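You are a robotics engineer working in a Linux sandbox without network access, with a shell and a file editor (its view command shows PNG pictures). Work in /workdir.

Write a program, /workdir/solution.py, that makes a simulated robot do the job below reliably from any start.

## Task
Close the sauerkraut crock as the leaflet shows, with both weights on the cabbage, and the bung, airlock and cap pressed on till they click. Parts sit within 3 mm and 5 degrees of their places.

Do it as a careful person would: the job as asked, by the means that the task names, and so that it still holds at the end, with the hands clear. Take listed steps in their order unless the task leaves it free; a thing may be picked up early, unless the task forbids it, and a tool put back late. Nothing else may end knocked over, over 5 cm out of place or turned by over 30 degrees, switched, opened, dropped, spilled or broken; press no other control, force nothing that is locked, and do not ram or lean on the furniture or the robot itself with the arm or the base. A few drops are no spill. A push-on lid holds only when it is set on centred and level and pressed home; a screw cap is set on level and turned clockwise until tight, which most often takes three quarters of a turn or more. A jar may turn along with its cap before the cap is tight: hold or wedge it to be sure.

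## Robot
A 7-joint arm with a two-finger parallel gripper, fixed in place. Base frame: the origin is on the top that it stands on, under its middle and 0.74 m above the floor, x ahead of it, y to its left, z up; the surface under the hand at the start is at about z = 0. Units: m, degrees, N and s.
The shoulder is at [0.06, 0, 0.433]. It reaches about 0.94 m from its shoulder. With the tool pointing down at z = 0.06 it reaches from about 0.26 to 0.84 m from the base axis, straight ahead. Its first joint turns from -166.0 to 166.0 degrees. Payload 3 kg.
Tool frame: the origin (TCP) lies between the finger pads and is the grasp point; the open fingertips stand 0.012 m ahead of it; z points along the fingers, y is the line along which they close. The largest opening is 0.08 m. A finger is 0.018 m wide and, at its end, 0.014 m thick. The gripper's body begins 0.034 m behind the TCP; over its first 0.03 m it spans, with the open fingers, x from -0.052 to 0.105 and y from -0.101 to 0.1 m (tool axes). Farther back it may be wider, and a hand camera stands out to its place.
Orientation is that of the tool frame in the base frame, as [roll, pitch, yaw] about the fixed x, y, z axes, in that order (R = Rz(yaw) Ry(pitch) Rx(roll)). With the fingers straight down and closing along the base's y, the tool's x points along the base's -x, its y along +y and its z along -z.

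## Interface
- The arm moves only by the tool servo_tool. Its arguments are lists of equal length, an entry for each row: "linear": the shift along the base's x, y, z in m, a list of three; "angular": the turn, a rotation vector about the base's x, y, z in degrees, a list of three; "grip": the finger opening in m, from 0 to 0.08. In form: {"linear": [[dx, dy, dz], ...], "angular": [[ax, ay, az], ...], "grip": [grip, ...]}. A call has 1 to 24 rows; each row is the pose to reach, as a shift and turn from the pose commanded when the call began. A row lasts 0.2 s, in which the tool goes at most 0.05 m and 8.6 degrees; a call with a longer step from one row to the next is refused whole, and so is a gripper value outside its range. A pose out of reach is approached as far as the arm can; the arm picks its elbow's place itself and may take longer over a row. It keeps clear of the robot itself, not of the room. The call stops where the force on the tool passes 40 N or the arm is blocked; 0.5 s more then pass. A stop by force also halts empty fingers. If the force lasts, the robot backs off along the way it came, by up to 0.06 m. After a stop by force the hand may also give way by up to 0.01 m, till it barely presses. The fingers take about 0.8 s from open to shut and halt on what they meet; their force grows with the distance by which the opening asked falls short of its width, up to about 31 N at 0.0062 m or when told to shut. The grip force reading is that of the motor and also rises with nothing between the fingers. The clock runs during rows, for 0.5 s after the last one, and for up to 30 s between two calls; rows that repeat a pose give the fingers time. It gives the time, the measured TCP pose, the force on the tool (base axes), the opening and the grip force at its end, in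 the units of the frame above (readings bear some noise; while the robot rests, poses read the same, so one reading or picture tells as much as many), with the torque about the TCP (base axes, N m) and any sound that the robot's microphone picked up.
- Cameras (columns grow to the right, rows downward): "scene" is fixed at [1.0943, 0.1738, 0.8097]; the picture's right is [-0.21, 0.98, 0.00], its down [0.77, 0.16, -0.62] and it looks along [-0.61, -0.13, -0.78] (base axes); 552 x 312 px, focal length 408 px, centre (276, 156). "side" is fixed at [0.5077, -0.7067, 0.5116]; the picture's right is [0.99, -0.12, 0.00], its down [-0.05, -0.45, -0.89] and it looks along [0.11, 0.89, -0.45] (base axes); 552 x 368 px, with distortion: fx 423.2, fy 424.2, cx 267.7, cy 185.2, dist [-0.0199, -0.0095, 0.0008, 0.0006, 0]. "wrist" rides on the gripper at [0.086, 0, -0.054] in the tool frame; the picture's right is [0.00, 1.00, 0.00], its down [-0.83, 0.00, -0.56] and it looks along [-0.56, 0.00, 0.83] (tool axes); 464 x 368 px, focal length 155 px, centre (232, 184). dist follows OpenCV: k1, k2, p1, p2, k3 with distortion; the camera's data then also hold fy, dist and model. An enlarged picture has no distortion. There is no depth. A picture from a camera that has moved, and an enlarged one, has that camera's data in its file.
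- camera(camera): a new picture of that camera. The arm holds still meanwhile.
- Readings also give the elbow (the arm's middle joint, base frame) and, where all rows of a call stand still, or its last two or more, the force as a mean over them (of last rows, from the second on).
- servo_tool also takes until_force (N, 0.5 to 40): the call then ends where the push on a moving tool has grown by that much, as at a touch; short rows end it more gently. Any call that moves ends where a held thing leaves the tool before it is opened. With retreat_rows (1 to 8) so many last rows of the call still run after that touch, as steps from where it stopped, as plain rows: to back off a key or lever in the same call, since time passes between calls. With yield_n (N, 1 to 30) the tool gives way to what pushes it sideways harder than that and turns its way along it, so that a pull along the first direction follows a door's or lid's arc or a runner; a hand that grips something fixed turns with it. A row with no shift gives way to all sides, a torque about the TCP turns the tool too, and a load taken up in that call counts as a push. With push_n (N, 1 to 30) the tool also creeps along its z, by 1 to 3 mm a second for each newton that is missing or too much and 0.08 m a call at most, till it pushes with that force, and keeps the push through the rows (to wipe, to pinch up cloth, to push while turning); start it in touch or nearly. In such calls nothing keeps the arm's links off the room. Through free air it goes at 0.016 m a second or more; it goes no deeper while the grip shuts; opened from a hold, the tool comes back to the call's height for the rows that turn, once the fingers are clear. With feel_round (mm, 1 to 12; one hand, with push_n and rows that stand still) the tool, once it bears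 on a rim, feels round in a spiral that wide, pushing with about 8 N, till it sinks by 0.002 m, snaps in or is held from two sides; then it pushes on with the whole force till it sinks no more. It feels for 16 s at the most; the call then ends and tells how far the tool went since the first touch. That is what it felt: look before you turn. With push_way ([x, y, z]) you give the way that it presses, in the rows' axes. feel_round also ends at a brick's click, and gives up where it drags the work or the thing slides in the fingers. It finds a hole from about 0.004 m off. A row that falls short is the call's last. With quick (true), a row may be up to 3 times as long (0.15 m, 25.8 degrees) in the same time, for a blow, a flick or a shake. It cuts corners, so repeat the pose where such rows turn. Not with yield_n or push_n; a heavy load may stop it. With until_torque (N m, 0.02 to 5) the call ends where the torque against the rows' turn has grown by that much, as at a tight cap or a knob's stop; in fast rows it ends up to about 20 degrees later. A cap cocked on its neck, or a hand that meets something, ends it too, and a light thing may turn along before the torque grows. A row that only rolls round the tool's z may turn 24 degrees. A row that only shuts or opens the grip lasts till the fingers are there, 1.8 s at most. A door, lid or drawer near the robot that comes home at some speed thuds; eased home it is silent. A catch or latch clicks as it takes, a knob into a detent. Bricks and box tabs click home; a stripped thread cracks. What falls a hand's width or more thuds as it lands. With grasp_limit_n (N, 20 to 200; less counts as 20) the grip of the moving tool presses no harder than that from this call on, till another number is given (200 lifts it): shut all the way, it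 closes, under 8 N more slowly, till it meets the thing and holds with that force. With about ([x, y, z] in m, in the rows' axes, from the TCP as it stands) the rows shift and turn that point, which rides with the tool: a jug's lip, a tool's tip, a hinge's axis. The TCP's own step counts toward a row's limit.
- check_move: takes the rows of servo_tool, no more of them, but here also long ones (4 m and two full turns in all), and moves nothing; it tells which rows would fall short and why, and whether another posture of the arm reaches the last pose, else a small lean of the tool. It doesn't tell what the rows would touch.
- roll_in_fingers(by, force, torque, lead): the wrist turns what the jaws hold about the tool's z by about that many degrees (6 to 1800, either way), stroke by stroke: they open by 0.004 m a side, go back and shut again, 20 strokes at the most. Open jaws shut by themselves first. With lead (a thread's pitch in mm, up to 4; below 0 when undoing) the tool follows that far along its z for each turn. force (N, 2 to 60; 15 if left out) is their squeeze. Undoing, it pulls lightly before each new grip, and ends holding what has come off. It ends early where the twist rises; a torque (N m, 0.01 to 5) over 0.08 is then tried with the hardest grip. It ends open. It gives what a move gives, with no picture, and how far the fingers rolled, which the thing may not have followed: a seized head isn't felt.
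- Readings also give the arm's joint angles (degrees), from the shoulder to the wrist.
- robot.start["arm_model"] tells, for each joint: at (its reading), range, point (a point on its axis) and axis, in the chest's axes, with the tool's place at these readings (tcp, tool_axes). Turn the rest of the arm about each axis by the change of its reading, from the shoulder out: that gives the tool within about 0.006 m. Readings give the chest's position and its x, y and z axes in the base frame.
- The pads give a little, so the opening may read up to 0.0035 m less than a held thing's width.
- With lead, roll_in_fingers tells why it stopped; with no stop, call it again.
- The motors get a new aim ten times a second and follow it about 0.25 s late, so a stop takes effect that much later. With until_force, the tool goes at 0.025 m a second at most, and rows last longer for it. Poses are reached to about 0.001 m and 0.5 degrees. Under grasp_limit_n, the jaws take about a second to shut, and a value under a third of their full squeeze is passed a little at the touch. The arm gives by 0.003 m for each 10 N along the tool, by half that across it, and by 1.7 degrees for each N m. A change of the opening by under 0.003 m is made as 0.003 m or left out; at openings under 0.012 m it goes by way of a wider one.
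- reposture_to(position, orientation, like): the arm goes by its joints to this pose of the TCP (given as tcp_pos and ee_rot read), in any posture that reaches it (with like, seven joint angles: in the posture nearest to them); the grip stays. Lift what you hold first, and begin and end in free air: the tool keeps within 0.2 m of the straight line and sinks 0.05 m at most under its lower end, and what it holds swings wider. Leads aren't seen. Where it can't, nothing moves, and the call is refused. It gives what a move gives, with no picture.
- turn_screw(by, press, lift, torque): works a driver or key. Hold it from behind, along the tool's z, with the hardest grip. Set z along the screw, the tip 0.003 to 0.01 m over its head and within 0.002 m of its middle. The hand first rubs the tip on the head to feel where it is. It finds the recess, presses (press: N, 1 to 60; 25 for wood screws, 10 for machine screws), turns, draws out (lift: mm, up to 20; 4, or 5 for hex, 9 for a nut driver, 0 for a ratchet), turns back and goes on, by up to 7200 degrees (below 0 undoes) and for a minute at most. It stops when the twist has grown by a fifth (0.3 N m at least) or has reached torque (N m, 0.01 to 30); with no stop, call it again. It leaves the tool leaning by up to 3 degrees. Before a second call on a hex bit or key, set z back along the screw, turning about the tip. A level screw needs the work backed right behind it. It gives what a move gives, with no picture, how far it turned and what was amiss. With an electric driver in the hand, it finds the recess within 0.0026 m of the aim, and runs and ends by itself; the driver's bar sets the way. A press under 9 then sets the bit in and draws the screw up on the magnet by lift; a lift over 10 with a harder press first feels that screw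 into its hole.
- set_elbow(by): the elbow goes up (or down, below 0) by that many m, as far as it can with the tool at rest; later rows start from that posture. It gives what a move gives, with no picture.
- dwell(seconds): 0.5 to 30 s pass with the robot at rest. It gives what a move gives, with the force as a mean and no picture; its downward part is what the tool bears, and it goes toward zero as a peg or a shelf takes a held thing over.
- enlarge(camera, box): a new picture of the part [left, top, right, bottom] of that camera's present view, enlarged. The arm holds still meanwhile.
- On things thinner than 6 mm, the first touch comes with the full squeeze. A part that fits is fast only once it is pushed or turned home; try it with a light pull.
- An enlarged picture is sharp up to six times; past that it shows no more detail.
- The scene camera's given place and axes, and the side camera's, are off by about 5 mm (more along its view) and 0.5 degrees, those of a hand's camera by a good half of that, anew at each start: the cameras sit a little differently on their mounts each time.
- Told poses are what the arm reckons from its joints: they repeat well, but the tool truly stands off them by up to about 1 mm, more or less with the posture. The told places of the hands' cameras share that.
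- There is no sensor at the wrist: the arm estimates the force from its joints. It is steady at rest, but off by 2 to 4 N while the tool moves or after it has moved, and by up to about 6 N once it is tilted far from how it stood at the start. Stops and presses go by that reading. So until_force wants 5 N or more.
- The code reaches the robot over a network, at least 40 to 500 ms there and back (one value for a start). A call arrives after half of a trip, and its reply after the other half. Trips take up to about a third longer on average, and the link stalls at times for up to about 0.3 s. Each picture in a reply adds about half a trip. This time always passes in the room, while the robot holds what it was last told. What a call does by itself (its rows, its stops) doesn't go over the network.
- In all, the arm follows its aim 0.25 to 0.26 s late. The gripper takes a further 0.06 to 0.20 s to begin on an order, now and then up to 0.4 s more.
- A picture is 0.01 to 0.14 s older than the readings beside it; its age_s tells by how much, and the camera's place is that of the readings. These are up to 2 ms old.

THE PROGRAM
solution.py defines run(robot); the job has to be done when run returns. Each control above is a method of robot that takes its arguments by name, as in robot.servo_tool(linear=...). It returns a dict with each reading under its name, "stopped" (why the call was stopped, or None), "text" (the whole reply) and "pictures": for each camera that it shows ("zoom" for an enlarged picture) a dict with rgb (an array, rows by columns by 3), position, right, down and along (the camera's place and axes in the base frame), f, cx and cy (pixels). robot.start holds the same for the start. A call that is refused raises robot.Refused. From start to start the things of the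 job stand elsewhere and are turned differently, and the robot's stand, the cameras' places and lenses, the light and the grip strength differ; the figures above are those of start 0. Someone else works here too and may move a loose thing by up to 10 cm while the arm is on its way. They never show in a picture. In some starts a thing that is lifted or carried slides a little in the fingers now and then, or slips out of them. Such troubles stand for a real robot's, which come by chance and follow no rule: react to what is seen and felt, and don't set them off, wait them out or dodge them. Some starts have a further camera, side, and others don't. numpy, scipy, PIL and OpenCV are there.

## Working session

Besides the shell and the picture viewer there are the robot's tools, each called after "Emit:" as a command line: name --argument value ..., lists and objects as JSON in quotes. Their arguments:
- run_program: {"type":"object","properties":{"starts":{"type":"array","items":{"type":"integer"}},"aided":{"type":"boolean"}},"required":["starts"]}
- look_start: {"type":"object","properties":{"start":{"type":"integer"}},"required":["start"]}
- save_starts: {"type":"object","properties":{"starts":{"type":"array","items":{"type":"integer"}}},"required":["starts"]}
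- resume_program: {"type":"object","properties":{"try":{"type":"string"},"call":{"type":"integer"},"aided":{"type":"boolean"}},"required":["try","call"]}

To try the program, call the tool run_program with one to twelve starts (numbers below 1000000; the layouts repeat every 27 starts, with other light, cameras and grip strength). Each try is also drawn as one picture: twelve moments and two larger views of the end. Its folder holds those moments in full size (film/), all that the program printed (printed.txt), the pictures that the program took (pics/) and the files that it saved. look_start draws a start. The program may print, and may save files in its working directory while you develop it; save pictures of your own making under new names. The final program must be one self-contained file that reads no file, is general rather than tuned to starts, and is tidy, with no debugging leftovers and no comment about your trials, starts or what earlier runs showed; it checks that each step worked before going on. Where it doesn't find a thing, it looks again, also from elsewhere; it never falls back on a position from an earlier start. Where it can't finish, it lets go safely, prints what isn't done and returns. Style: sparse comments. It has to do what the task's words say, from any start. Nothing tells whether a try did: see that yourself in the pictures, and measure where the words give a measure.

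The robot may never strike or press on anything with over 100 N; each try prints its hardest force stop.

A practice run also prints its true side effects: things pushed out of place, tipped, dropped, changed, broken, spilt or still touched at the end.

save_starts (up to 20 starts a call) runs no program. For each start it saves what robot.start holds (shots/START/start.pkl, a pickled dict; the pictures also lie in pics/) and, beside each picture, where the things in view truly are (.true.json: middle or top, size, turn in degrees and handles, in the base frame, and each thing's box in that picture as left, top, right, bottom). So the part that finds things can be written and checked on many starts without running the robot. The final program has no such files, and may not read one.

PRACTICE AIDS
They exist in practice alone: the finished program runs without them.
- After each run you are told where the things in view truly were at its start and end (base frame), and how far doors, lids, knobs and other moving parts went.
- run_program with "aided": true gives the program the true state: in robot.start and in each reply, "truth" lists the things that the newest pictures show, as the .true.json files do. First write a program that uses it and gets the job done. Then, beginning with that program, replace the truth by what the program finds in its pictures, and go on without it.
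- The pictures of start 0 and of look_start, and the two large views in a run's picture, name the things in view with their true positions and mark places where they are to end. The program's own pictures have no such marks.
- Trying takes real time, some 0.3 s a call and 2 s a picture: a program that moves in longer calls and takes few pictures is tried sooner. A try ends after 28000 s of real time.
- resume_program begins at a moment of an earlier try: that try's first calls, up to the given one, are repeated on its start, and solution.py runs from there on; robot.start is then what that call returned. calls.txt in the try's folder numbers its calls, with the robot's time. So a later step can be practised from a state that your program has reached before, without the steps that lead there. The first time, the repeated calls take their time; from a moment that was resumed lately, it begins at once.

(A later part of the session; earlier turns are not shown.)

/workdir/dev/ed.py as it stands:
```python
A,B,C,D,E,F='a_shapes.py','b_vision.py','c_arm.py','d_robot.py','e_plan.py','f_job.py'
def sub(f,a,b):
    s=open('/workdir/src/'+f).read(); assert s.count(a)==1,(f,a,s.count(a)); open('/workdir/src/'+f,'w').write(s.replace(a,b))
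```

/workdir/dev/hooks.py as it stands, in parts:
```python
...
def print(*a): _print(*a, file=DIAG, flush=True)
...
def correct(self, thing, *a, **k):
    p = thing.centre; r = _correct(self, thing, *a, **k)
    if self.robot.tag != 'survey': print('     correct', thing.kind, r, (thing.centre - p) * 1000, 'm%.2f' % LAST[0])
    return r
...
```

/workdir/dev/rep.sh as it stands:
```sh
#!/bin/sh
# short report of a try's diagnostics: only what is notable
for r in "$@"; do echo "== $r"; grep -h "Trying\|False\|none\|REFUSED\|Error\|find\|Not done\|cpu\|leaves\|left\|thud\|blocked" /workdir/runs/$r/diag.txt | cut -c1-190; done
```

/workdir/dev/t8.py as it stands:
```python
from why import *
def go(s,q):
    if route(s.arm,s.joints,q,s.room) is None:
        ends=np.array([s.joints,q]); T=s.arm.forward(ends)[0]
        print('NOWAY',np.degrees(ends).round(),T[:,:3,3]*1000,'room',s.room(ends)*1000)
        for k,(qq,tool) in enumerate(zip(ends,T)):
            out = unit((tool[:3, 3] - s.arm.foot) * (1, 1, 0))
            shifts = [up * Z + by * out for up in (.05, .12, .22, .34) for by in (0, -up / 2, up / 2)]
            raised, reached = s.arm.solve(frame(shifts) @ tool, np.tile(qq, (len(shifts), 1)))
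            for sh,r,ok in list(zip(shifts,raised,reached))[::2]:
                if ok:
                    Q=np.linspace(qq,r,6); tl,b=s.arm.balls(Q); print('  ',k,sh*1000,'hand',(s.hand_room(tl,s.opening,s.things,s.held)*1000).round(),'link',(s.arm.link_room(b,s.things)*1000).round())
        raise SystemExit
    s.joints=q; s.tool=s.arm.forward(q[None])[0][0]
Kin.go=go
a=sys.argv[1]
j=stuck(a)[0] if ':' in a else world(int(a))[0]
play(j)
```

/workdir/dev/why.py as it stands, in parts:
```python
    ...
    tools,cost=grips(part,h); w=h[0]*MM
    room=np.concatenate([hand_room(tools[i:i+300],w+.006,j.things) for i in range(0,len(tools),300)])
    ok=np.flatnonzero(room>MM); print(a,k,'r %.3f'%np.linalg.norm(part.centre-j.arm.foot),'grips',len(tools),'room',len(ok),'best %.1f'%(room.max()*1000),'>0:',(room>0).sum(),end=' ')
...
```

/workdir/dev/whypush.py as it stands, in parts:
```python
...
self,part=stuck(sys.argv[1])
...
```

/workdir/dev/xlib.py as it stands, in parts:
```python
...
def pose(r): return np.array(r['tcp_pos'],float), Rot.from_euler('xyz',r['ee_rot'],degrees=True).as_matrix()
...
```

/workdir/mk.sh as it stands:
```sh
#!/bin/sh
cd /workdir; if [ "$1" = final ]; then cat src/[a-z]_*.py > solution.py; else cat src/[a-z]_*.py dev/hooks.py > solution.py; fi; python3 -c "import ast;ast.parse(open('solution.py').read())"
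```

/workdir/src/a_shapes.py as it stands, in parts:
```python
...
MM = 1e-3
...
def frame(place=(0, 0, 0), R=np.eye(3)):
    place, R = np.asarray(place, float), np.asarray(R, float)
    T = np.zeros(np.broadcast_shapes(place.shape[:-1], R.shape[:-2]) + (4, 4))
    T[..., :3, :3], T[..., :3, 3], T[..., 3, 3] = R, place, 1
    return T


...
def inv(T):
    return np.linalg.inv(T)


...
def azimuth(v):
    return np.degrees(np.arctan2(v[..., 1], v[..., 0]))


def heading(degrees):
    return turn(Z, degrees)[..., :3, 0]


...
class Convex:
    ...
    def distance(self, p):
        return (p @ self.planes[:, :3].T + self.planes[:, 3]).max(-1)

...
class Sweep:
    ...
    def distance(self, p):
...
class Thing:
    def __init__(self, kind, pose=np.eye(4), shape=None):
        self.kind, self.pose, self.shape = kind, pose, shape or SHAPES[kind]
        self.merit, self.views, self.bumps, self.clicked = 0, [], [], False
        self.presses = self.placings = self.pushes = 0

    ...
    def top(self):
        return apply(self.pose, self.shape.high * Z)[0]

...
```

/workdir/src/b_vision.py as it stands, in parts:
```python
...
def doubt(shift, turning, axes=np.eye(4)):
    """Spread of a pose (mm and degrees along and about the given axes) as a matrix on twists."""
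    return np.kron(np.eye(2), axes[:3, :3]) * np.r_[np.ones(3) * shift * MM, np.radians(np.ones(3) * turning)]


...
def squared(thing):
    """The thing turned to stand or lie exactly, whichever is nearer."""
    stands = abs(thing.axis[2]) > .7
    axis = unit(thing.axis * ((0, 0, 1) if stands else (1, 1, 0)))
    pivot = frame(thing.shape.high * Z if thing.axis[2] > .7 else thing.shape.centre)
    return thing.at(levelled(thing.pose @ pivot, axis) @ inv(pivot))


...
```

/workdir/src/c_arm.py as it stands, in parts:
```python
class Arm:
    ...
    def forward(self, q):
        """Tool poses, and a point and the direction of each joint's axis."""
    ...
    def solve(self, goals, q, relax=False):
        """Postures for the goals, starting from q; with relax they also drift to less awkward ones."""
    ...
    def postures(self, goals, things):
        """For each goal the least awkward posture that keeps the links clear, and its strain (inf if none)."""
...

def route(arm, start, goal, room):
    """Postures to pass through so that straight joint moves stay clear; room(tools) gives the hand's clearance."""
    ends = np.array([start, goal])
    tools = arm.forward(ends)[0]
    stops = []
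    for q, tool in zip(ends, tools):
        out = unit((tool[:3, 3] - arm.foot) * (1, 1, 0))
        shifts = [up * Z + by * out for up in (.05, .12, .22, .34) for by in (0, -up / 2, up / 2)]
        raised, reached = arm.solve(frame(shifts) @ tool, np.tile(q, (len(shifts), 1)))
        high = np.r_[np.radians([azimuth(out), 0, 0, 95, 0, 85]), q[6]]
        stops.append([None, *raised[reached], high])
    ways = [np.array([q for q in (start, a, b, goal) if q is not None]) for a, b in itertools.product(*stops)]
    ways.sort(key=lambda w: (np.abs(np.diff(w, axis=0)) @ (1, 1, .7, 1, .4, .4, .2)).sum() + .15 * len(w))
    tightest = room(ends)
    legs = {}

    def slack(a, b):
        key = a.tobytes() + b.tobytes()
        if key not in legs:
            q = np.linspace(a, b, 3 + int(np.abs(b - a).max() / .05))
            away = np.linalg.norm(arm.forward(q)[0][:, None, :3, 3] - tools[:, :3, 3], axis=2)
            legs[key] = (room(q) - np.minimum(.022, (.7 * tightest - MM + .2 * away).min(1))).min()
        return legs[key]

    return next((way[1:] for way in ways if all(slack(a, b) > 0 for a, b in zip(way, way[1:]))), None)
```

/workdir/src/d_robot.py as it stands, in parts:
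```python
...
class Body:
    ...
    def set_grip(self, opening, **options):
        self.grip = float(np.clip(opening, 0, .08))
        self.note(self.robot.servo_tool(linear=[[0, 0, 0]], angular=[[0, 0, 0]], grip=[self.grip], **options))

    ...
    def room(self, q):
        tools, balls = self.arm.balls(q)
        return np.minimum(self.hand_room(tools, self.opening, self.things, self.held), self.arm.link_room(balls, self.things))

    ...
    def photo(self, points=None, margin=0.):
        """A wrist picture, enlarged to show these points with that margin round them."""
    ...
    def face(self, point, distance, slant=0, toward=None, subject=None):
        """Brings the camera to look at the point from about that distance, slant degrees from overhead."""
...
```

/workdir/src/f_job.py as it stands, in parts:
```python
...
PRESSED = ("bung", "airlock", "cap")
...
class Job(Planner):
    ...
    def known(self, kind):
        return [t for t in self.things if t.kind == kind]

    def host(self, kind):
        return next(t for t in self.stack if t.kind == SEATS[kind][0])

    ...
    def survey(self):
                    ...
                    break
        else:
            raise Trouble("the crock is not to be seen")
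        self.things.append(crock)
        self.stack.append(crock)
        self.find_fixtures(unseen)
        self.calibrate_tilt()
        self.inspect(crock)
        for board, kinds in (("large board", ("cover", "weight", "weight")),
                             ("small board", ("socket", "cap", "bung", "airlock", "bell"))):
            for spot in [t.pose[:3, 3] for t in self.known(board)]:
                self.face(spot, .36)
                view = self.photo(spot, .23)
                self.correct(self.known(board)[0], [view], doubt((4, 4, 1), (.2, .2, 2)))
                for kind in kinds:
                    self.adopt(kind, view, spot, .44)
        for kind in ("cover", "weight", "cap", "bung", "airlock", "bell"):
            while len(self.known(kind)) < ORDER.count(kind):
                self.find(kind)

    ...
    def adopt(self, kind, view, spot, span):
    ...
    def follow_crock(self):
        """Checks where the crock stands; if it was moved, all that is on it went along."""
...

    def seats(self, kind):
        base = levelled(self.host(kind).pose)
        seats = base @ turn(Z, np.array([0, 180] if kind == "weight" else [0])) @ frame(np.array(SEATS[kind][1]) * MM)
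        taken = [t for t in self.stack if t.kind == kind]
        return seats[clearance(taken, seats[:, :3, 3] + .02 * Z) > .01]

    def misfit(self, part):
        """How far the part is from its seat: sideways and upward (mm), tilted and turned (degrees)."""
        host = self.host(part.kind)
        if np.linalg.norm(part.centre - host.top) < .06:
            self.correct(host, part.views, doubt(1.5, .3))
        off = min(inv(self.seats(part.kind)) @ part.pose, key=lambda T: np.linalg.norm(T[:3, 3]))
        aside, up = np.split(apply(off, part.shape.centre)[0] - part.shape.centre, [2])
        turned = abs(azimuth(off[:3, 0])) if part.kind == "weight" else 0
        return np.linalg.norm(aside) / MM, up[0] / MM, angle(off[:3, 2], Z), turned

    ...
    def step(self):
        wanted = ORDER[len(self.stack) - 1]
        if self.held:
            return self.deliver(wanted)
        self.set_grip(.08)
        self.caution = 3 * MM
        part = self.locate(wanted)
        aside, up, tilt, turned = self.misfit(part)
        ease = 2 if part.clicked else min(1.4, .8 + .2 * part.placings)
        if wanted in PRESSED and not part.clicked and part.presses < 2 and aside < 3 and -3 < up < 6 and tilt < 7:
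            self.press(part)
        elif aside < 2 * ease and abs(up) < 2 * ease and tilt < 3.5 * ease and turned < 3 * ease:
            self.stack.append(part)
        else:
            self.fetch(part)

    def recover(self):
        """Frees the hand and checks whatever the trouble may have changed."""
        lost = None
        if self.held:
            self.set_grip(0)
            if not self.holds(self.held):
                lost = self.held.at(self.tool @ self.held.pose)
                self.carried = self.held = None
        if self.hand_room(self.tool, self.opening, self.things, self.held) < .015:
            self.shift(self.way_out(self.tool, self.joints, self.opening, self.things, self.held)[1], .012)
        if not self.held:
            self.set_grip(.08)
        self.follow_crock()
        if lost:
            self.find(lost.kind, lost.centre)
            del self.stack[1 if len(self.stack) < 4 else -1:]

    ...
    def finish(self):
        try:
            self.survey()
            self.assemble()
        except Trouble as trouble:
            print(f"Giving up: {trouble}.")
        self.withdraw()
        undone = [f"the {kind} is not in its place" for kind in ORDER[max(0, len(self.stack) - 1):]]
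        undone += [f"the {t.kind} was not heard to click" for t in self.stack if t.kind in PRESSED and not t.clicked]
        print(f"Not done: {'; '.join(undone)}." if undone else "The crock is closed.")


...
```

```bash
cd /workdir/dev && export OMP_NUM_THREADS=1 && python3 - <<'E'
from ed import *
s=open('/workdir/src/'+C).read(); i=s.index('def route(')
sub(C,s[i:],'''def route(arm, start, goal, room):
    """Postures to pass through so that straight joint moves stay clear; room gives the clearance of postures."""
    ends = np.array([start, goal])
    tools = arm.forward(ends)[0]
    stops = []
    for q, tool in zip(ends, tools):
        bearing = azimuth(tool[:3, 3] - arm.foot)
        ways = np.vstack([Z, Z + heading(bearing + np.arange(0, 360, 90)) / 2, -tool[:3, 2]])
        shifts = np.vstack([up * ways for up in (.05, .12, .22, .34)])
        raised = arm.solve(frame(shifts) @ tool, np.tile(q, (len(shifts), 1)))[0]
        stops.append([q, *raised, np.r_[np.radians([bearing, 0, 0, 95, 0, 85]), q[6]]])
    tightest, legs = room(ends), {}

    def safety(a, b):
        """The least share of the wanted clearance on this leg; less is wanted near a tight end."""
        key = a.tobytes() + b.tobytes()
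        if key not in legs:
            share = .5 - .5 * np.cos(np.linspace(0, np.pi, 4 + int(np.abs(b - a).max() / .035)))
            q = a + np.outer(share, b - a)
            away = np.linalg.norm(arm.forward(q)[0][:, None, :3, 3] - tools[:, :3, 3], axis=2)
            floor = min(0, tightest.min()) - MM
            legs[key] = ((room(q) - floor) / np.minimum(.023, (.7 * (tightest - floor) + .2 * away).min(1))).min()
        return legs[key]

    def length(way):
        moves = np.abs(np.diff([start, *way, goal], axis=0)) @ (1, 1, .7, 1, .4, .4, .2)
        return moves.sum() + .15 * np.count_nonzero(moves)

    ways = sorted(itertools.product(*stops), key=length)
    for need, (a, b) in itertools.product((1, .6, .3), ways):
        if safety(start, a) > need and safety(b, goal) > need and safety(a, b) > max(need, .6):
            return [q for before, q in zip((start, a, b), (a, b, goal)) if (q != before).any()]
    return None
''')
E
python3 t8.py 0 & python3 t8.py 013_start15:15:bell > o1.txt; wait; cat o1.txt; python3 t8.py 13 | head -12
(timeout 480 python3 simplan.py 20:100:2 > sp0.txt 2>&1 & timeout 480 python3 simplan.py 21:100:2 > sp1.txt 2>&1; wait); cat sp0.txt sp1.txt | sort -n | grep -v "s $" | cut -c1-200; cat sp0.txt sp1.txt | wc -l
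```

```text
20 w2 ok 36s push bell 55 push bell 85 pick bell 14
23 w5 ok 104s pick bung 11 stage pick bung 30 | push airlock 85 pick airlock 22
30 w12 ok 35s pick airlock 35 stage pick airlock 20 | push bell 85 pick bell 5
31 w13 ok 31s push bell 65 pick bell 25
37 w1 ok 21s pick bung 18!1 stage pick bung 0
41 w5 FAIL 55s push bung 35 T:bung cannot be grasped T:bung cannot be grasped
42 w6 ok 26s pick airlock 30 stage pick airlock 20
47 w11 ok 35s pick airlock 15 stage pick airlock 20
52 w19 ok 25s pick airlock 30 stage pick airlock 15
54 w0 ok 17s pick bell 40 stage pick bell 5
55 w1 ok 18s pick bell 20 stage pick bell 5
66 w12 ok 28s pick airlock 40 stage pick airlock 20
44
```

```bash
cd /workdir/dev && export OMP_NUM_THREADS=1 && sed -i 's/room=np.concatenate(\[hand_room/room=np.concatenate([j.hand_room/' why.py && python3 why.py 41 && python3 - <<'E'
from ed import *
s=open('/workdir/src/'+F).read()
sub(F,'''        off = min(inv(self.seats(part.kind)) @ part.pose, key''','''        pose = squared(part).pose if part.kind == "bell" and part.top[2] < host.top[2] else part.pose
        off = min(inv(self.seats(part.kind)) @ pose, key''')
sub(F,'''        elif aside < 2 * ease and abs(up) < 2 * ease and tilt < 3.5 * ease and turned < 3 * ease:
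''','''        elif aside < play and -3.5 < up < 2 * ease and tilt < 3.5 * ease and turned < 3 * ease:
            part.offset = aside
''')
sub(F,'''        if wanted in PRESSED and not part.clicked''','''        play = 7 if wanted == "bell" else 2 * ease  # the fingers cannot reach a bell that is in the airlock
        if wanted in PRESSED and not part.clicked''')
sub(A,"self.presses = self.placings = self.pushes = 0","self.presses = self.placings = self.pushes = self.offset = 0")
sub(F,'''        print(f"Not done''','''        undone += [f"the {t.kind} sits {t.offset:.0f} mm off centre" for t in self.stack if t.offset > 3]
        print(f"Not done''')
sub(F,'''    def seats(self, kind):''','''    def follow_board(self, board):
        """Measures the board anew, with the socket that the small one bears; gives the picture."""
        self.face(board.centre, .36)
        view, before = self.photo(board.centre, .23), board.pose
        self.correct(board, [view], doubt((6, 6, .7), (.2, .2, 3)))
        for socket in self.known("socket") if board.kind == "small board" else ():
            socket.pose = board.pose @ inv(before) @ socket.pose
        return view

    def seats(self, kind):''')
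sub(F,'''        for board, kinds in (("large board", ("cover", "weight", "weight")),
                             ("small board", ("socket", "cap", "bung", "airlock", "bell"))):
            for spot in [t.pose[:3, 3] for t in self.known(board)]:
                self.face(spot, .36)
                view = self.photo(spot, .23)
                self.correct(self.known(board)[0], [view], doubt((4, 4, 1), (.2, .2, 2)))
                for kind in kinds:
                    self.adopt(kind, view, spot, .44)
''','''        for name, kinds in (("large board", ("cover", "weight", "weight")),
                            ("small board", ("socket", "cap", "bung", "airlock", "bell"))):
            for board in self.known(name):
                view = self.follow_board(board)
                for kind in kinds:
                    self.adopt(kind, view, board.centre, .44)
''')
sub(F,'''        if not self.held:
            self.set_grip(.08)
        self.follow_crock()
''','''        low = self.tool[:3, 3] * (1, 1, 0)
        if not self.held:
            self.set_grip(.08)
            for board in [t for t in self.things if "board" in t.kind and t.distance(low[None], .08)[0] < .07]:
                self.follow_board(board)
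        self.follow_crock()
''')
E
```

```text
41 bung r 0.540 grips 7248 room 0 best -5.1 >0: 0 
```

View /workdir/pics/m.png

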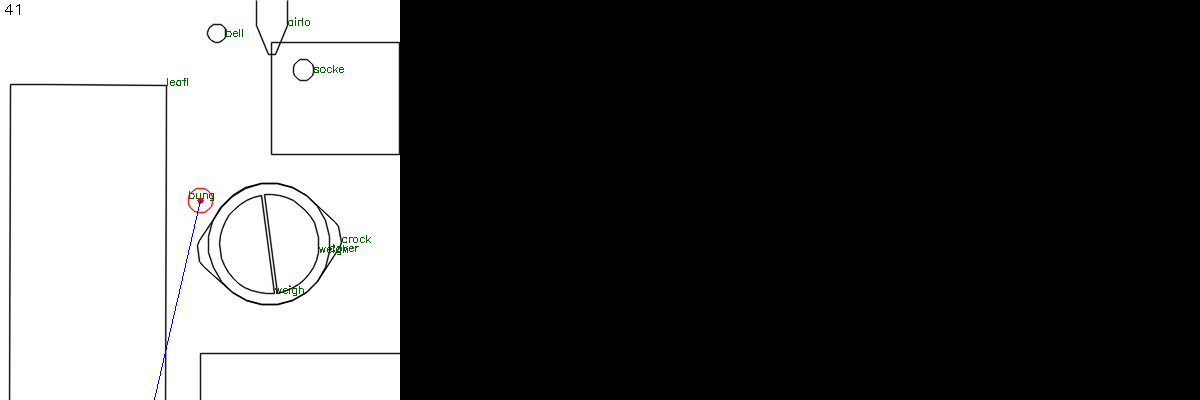

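```bash
cd /workdir && ./mk.sh
```

```text
(no output)
```

Emit:
run_program --starts '[15,9,12,13,14,16,17,18,19]' --aided true

```text
start 15: the program ran to its end; ended at 927 s after 507 calls; force stops 0; side effects: none; picture: runs/014_start15/film.png
truly, at the start (base frame, m): sauerkraut crock middle [0.298, 0.457, 0.058], turned 91.0 degrees; half moon weight middle [0.415, 0.192, 0.024], turned -76.0 degrees; half moon weight middle [0.36, 0.296, 0.024], turned 90.0 degrees; wooden crock cover middle [0.212, 0.25, 0.025], turned 90.0 degrees; airlock bell middle [0.301, 0.56, 0.011], turned -4.0 degrees; rubber bung middle [0.399, 0.59, 0.015], turned -122.0 degrees; clear airlock middle [0.295, 0.674, 0.027], turned -27.0 degrees; airlock dust cap middle [0.357, 0.688, 0.014], turned -25.0 degrees; crock lid board middle [0.28, 0.25, 0.004], turned 90.0 degrees
truly, at the end (base frame, m): sauerkraut crock middle [0.298, 0.456, 0.058], turned 90.0 degrees; half moon weight middle [0.298, 0.424, 0.088], turned -90.0 degrees; half moon weight middle [0.298, 0.489, 0.088], turned 90.0 degrees; wooden crock cover middle [0.298, 0.457, 0.125], turned 31.0 degrees; airlock bell middle [0.298, 0.458, 0.193], turned -73.0 degrees; rubber bung middle [0.298, 0.457, 0.137], turned 59.0 degrees; clear airlock middle [0.298, 0.457, 0.177], turned 16.0 degrees; airlock dust cap middle [0.298, 0.457, 0.219], turned -21.0 degrees

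start 9: the program did not end by itself; ended at 476 s after 296 calls; force stops 0; side effects: kraut bell is still touched; picture: runs/014_start9/film.png
truly, at the start (base frame, m): sauerkraut crock middle [0.377, 0.4, 0.058], turned -18.0 degrees; half moon weight middle [0.188, 0.675, 0.024], turned 76.0 degrees; half moon weight middle [0.24, 0.554, 0.024], turned -90.0 degrees; wooden crock cover middle [0.388, 0.6, 0.025], turned -90.0 degrees; airlock bell middle [0.347, 0.294, 0.011], turned -2.0 degrees; rubber bung middle [0.235, 0.262, 0.022], turned -19.0 degrees; clear airlock middle [0.434, 0.178, 0.019], turned -3.0 degrees; airlock dust cap middle [0.267, 0.128, 0.014], turned -41.0 degrees; airlock board middle [0.3, 0.192, 0.014], turned -91.0 degrees
truly, at the end (base frame, m): sauerkraut crock middle [0.377, 0.4, 0.058], turned -18.0 degrees; half moon weight middle [0.407, 0.39, 0.088], turned -18.0 degrees; half moon weight middle [0.347, 0.41, 0.088], turned 161.0 degrees; wooden crock cover middle [0.376, 0.401, 0.125], turned -108.0 degrees; airlock bell middle [0.293, 0.5, 0.159], turned 82.0 degrees; rubber bung middle [0.376, 0.401, 0.137], turned -33.0 degrees; clear airlock middle [0.376, 0.401, 0.177], turned -99.0 degrees; airlock dust cap middle [0.267, 0.128, 0.014], turned -41.0 degrees; crock lid board middle [0.32, 0.6, 0.004], turned -90.0 degrees; crock leaflet middle [0.613, 0.435, 0.133], turned -93.0 degrees; airlock board middle [0.3, 0.192, 0.014], turned -91.0 degrees

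start 12: the program ran to its end; ended at 529 s after 341 calls; force stops 0; side effects: none; picture: runs/014_start12/film.png
truly, at the start (base frame, m): sauerkraut crock middle [0.569, 0.079, 0.058], turned -61.0 degrees; half moon weight middle [0.42, -0.205, 0.022], turned 24.0 degrees; half moon weight middle [0.499, -0.08, 0.024], turned 45.0 degrees; wooden crock cover middle [0.362, -0.008, 0.025], turned 45.0 degrees; airlock bell middle [0.681, 0.214, 0.029], turned -12.0 degrees; rubber bung middle [0.718, 0.154, 0.022], turned -170.0 degrees; clear airlock middle [0.766, 0.423, 0.019], turned 55.0 degrees; airlock dust cap middle [0.793, 0.221, 0.012], turned 86.0 degrees; crock leaflet middle [0.354, 0.306, 0.133], turned 44.0 degrees
truly, at the end (base frame, m): sauerkraut crock middle [0.569, 0.079, 0.058], turned -61.0 degrees; half moon weight middle [0.585, 0.051, 0.088], turned -62.0 degrees; half moon weight middle [0.555, 0.107, 0.088], turned 119.0 degrees; wooden crock cover middle [0.57, 0.079, 0.125], turned -16.0 degrees; airlock bell middle [0.571, 0.078, 0.193], turned -28.0 degrees; rubber bung middle [0.57, 0.079, 0.137], turned -170.0 degrees; clear airlock middle [0.57, 0.079, 0.177], turned 41.0 degrees; airlock dust cap middle [0.57, 0.079, 0.219], turned 101.0 degrees

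start 13: the program ran to its end; ended at 1179 s after 700 calls; force stops 0; side effects: none; picture: runs/014_start13/film.png
truly, at the start (base frame, m): sauerkraut crock middle [0.254, 0.453, 0.058], turned 175.0 degrees; half moon weight middle [0.416, 0.171, 0.024], turned 12.0 degrees; half moon weight middle [0.409, 0.3, 0.024], turned 93.0 degrees; wooden crock cover middle [0.263, 0.247, 0.025], turned 93.0 degrees; airlock bell middle [0.345, 0.752, 0.011], turned 170.0 degrees; rubber bung middle [0.325, 0.616, 0.022], turned -1.0 degrees; clear airlock middle [0.27, 0.666, 0.027], turned 61.0 degrees; airlock dust cap middle [0.416, 0.697, 0.014], turned 22.0 degrees; crock lid board middle [0.331, 0.25, 0.004], turned 93.0 degrees
truly, at the end (base frame, m):

start 14: the program did not end by itself; ended at 350 s after 193 calls; force stops 0; side effects: none; picture: runs/014_start14/film.png
truly, at the start (base frame, m): sauerkraut crock middle [0.332, 0.453, 0.058], turned 97.0 degrees; half moon weight middle [0.449, 0.162, 0.024], turned -107.0 degrees; half moon weight middle [0.427, 0.294, 0.024], turned 102.0 degrees; wooden crock cover middle [0.262, 0.25, 0.025], turned 90.0 degrees; airlock bell middle [0.31, 0.62, 0.029], turned 90.0 degrees; rubber bung middle [0.367, 0.65, 0.022], turned 68.0 degrees; clear airlock middle [0.327, 0.72, 0.027], turned -113.0 degrees; airlock dust cap middle [0.399, 0.709, 0.014], turned 7.0 degrees; crock leaflet middle [0.049, 0.457, 0.133], turned 85.0 degrees; crock lid board middle [0.33, 0.25, 0.004], turned 90.0 degrees
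truly, at the end (base frame, m): sauerkraut crock middle [0.332, 0.453, 0.058], turned 97.0 degrees; half moon weight middle [0.336, 0.421, 0.088], turned -84.0 degrees; half moon weight middle [0.328, 0.484, 0.088], turned 97.0 degrees; wooden crock cover middle [0.333, 0.452, 0.125], turned 128.0 degrees; airlock bell middle [0.31, 0.62, 0.029], turned 90.0 degrees; rubber bung middle [0.333, 0.452, 0.137], turned 60.0 degrees; clear airlock middle [0.327, 0.722, 0.027], turned 91.0 degrees; airlock dust cap middle [0.399, 0.709, 0.014], turned 7.0 degrees; airlock board middle [0.35, 0.655, 0.014], turned 90.0 degrees; crock leaflet middle [0.049, 0.457, 0.133], turned 85.0 degrees; kitchen scale tare button middle [0.194, 1.145, 0.179], slid to -0.0 (shut 0.0, open 0.002); glass lid board middle [0.455, 0.71, -0.301], turned 90.0 degrees
truly, parts that move: kitchen scale tare button slides from 0 (shut) to 2 (open) mm: -0 at the start, -0 to -0 on the way, -0 at the end

start 16: the program ran to its end; ended at 654 s after 367 calls; force stops 0; side effects: none; picture: runs/014_start16/film.png
truly, at the start (base frame, m): sauerkraut crock middle [0.325, 0.403, 0.058], turned 93.0 degrees; half moon weight middle [0.428, 0.102, 0.022], turned 170.0 degrees; half moon weight middle [0.41, 0.246, 0.024], turned 90.0 degrees; wooden crock cover middle [0.262, 0.2, 0.025], turned 90.0 degrees; airlock bell middle [0.336, 0.51, 0.011], turned -8.0 degrees; rubber bung middle [0.422, 0.575, 0.022], turned 178.0 degrees; clear airlock middle [0.233, 0.755, 0.019], turned -66.0 degrees; airlock dust cap middle [0.402, 0.651, 0.014], turned -95.0 degrees; crock lid board middle [0.33, 0.2, 0.004], turned 90.0 degrees
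truly, at the end (base frame, m): sauerkraut crock middle [0.325, 0.403, 0.058], turned 93.0 degrees; half moon weight middle [0.327, 0.371, 0.088], turned -87.0 degrees; half moon weight middle [0.324, 0.435, 0.088], turned 93.0 degrees; wooden crock cover middle [0.326, 0.402, 0.125], turned 18.0 degrees; airlock bell middle [0.324, 0.401, 0.193], turned -125.0 degrees; rubber bung middle [0.326, 0.402, 0.137], turned 179.0 degrees; clear airlock middle [0.326, 0.402, 0.177], turned -47.0 degrees; airlock dust cap middle [0.326, 0.402, 0.219], turned -108.0 degrees

start 17: the program ran to its end; ended at 658 s after 392 calls; force stops 0; side effects: none; picture: runs/014_start17/film.png
truly, at the start (base frame, m): sauerkraut crock middle [0.454, 0.197, 0.058], turned 37.0 degrees; half moon weight middle [0.377, -0.138, 0.024], turned 156.0 degrees; half moon weight middle [0.429, -0.01, 0.024], turned 45.0 degrees; wooden crock cover middle [0.291, 0.062, 0.025], turned 45.0 degrees; airlock bell middle [0.587, 0.29, 0.029], turned 45.0 degrees; rubber bung middle [0.55, 0.348, 0.014], turned 47.0 degrees; clear airlock middle [0.661, 0.362, 0.027], turned 180.0 degrees; airlock dust cap middle [0.711, 0.25, 0.014], turned -111.0 degrees; airlock board middle [0.64, 0.286, 0.014], turned 45.0 degrees; crock leaflet middle [0.328, 0.412, 0.133], turned 45.0 degrees; crock lid board middle [0.339, 0.014, 0.004], turned 45.0 degrees
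truly, at the end (base frame, m): sauerkraut crock middle [0.454, 0.197, 0.058], turned 37.0 degrees; half moon weight middle [0.428, 0.18, 0.088], turned -143.0 degrees; half moon weight middle [0.48, 0.216, 0.088], turned 37.0 degrees; wooden crock cover middle [0.453, 0.196, 0.125], turned 157.0 degrees; airlock bell middle [0.454, 0.195, 0.193], turned 83.0 degrees; rubber bung middle [0.453, 0.196, 0.137], turned 143.0 degrees; clear airlock middle [0.453, 0.196, 0.177], turned 8.0 degrees; airlock dust cap middle [0.453, 0.196, 0.219], turned -102.0 degrees

start 18: the program ran to its end; ended at 576 s after 344 calls; force stops 0; side effects: none; picture: runs/014_start18/film.png
truly, at the start (base frame, m): sauerkraut crock middle [0.365, 0.411, 0.058], turned -83.0 degrees; half moon weight middle [0.415, 0.153, 0.024], turned -88.0 degrees; half moon weight middle [0.413, 0.245, 0.024], turned 92.0 degrees; wooden crock cover middle [0.266, 0.195, 0.025], turned 92.0 degrees; airlock bell middle [0.33, 0.562, 0.029], turned -124.0 degrees; rubber bung middle [0.39, 0.57, 0.022], turned 90.0 degrees; clear airlock middle [0.276, 0.575, 0.027], turned 81.0 degrees; airlock dust cap middle [0.411, 0.68, 0.012], turned 33.0 degrees; crock leaflet middle [0.057, 0.436, 0.133], turned 87.0 degrees; airlock board middle [0.35, 0.605, 0.014], turned 90.0 degrees
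truly, at the end (base frame, m): sauerkraut crock middle [0.365, 0.411, 0.058], turned -83.0 degrees; half moon weight middle [0.361, 0.443, 0.088], turned 97.0 degrees; half moon weight middle [0.369, 0.379, 0.088], turned -83.0 degrees; wooden crock cover middle [0.365, 0.411, 0.125], turned 7.0 degrees; airlock bell middle [0.365, 0.411, 0.193], turned -117.0 degrees; rubber bung middle [0.365, 0.411, 0.137], turned 81.0 degrees; clear airlock middle [0.365, 0.411, 0.177], turned 86.0 degrees; airlock dust cap middle [0.365, 0.411, 0.219], turned 11.0 degrees

start 19: the program ran to its end; ended at 564 s after 356 calls; force stops 0; side effects: none; picture: runs/014_start19/film.png
truly, at the start (base frame, m): sauerkraut crock middle [0.314, 0.424, 0.058], turned 0.0 degrees; half moon weight middle [0.41, 0.204, 0.024], turned -90.0 degrees; half moon weight middle [0.41, 0.296, 0.024], turned 90.0 degrees; wooden crock cover middle [0.262, 0.25, 0.025], turned 90.0 degrees; airlock bell middle [0.287, 0.631, 0.029], turned -85.0 degrees; rubber bung middle [0.351, 0.588, 0.022], turned 159.0 degrees; clear airlock middle [0.471, 0.616, 0.019], turned -5.0 degrees; airlock dust cap middle [0.403, 0.734, 0.011], turned 111.0 degrees; crock lid board middle [0.33, 0.25, 0.004], turned 90.0 degrees; crock leaflet middle [0.054, 0.489, 0.133], turned 87.0 degrees; airlock board middle [0.35, 0.655, 0.014], turned 90.0 degrees
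truly, at the end (base frame, m): sauerkraut crock middle [0.314, 0.424, 0.058], turned 0.0 degrees; half moon weight middle [0.347, 0.424, 0.088], turned 0.0 degrees; half moon weight middle [0.283, 0.424, 0.088], turned 180.0 degrees; wooden crock cover middle [0.315, 0.424, 0.125], turned 75.0 degrees; airlock bell middle [0.316, 0.424, 0.193], turned -25.0 degrees; rubber bung middle [0.315, 0.424, 0.137], turned 158.0 degrees; clear airlock middle [0.315, 0.424, 0.177], turned -50.0 degrees; airlock dust cap middle [0.315, 0.424, 0.219], turned -98.0 degrees
```

```bash
cd /workdir && for r in 9 14; do echo "== $r"; ls runs/014_start$r; tail -5 runs/014_start$r/diag.txt | cut -c1-170; tail -3 runs/014_start$r/calls.txt | cut -c1-200; cat runs/014_start$r/printed.txt | tail -5; done; sh dev/rep.sh 014_start13 | cut -c1-150 | uniq -c | head -30
```

```text
== 9
calls.txt
diag.txt
film
film.png
pics
printed.txt
solution.py
  #285 p70 inspect: True bell c[232.8 562.9  20.9] az23 tilt90.0 m0.69 err[ 1.8 -0.1  1.9] tilt90 [2s]
  #285 p70 misfit: [ 217.9 -172.9   90.     0. ] [0s]
  #285 p70 choose_grip: bell lean 20 roll 0 beta 70 s 39 off 5 open 37 room 4.4 (state 6) [2s]
  #295 p72 measure_held: o[-32.7  -0.3  17.9] axis[ 70.6   0.3 -19.4] m0.74  err[2.5 0.5 0.7] tilt90 [0s]
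  #295 p72 pick: width 22.4 [0s]
294 473.0 s servo_tool
295 473.1 s enlarge
296 476.2 s reposture_to
== 14
calls.txt
diag.txt
film
film.png
pics
printed.txt
solution.py
  #186 p50 inspect: True bung c[333.  452.7 138.6] az-8 tilt0.0 m0.82 err[0.  0.7 1.6] tilt0 [2s]
     correct cover True [-0.   0.2  0.1] m0.72
  #186 p50 misfit: [0.3 0.7 0.  0. ] [1s]
  #193 p52 inspect: True airlock c[328.1 722.4  28.6] az1 tilt89.9 m0.76 err[1.1 0.4 1.6] tilt90 [2s]
  #193 p52 misfit: [ 269.8 -150.    89.9    0. ] [0s]
191 347.8 s reposture_to
192 349.4 s reposture_to
193 349.6 s enlarge
      1 == 014_start13
      1      correct bung False [0. 0. 0.] m0.40
      1      correct bung False [0. 0. 0.] m0.39
      1   #262 p65 inspect: False bell c[343.6 746.8  21. ] az0 tilt0.1 m0.70 err[-1.4 -5.2 10. ] tilt90 [2s]
      1 #262 p65 find ('bell', array([0.3, 0.7, 0. ]))
      1   #269 p68 find: bell c[344.9 751.5  11.7] az80 tilt90.0 m0.71 err[-0.1 -0.5  0.7] tilt90 [6s]
      1 Trying again: the bell stopped 12 mm short of its place.
      2 Trying again: the bell does not sit in the fingers as expected.
      1      #420 reposture_to z=116.2 F=[2.1 1.  0.8] the held thing left the tool; the commanded pose is now the measured one []
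      1 Trying again: the held thing left the tool; the commanded pose is now the measured one.
      1 #427 p106 find ('cap', array([0.4, 0.7, 0.1]))
      1   #434 p109 find: cap c[395.9 725.4  10.4] az-0 tilt13.1 m0.86 err[-0.1  0.4 -0.6] tilt13 [7s]
      1      #456 reposture_to z=280.4 F=[ 2.3 -1.5 -0.9] the held thing left the tool; the commanded pose is now the measured one ['heard: thud']
      1 Trying again: the held thing left the tool; the commanded pose is now the measured one.
      1 #463 p117 find ('cap', array([0.4, 0.7, 0.3]))
      1   #471 p120 find: cap c[401.6 572.4  13.7] az0 tilt0.0 m0.86 err[-0.4  0.4 -0.3] tilt180 [6s]
      2 Trying again: the cap stopped 8 mm short of its place.
      3 Trying again: the cap stopped 7 mm short of its place.
      2 Trying again: the cap stopped 8 mm short of its place.
      1 Trying again: the cap stopped 7 mm short of its place.
      1 Trying again: the cap stopped 8 mm short of its place.
      1 Not done: the cap is not in its place.
      1 cpu 270 s
```

```bash
cd /workdir && ls && wc -l src/*.py && cat mk.sh && ls runs | tail -20
```

```text
dev
mk.sh
mont.py
pics
runs
shots
solution.py
src
src_v1
start0
tab.py
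  310 src/a_shapes.py
  304 src/b_vision.py
  147 src/c_arm.py
  136 src/d_robot.py
  201 src/e_plan.py
  473 src/f_job.py
 1571 total
#!/bin/sh
cd /workdir; if [ "$1" = final ]; then cat src/[a-z]_*.py > solution.py; else cat src/[a-z]_*.py dev/hooks.py > solution.py; fi; python3 -c "import ast;ast.parse(open('solution.py').read())"
012_start10
012_start11
012_start15
012_start4
012_start7
013_start1
013_start15
013_start3
013_start5
013_start7
013_start8
014_start12
014_start13
014_start14
014_start15
014_start16
014_start17
014_start18
014_start19
014_start9
```

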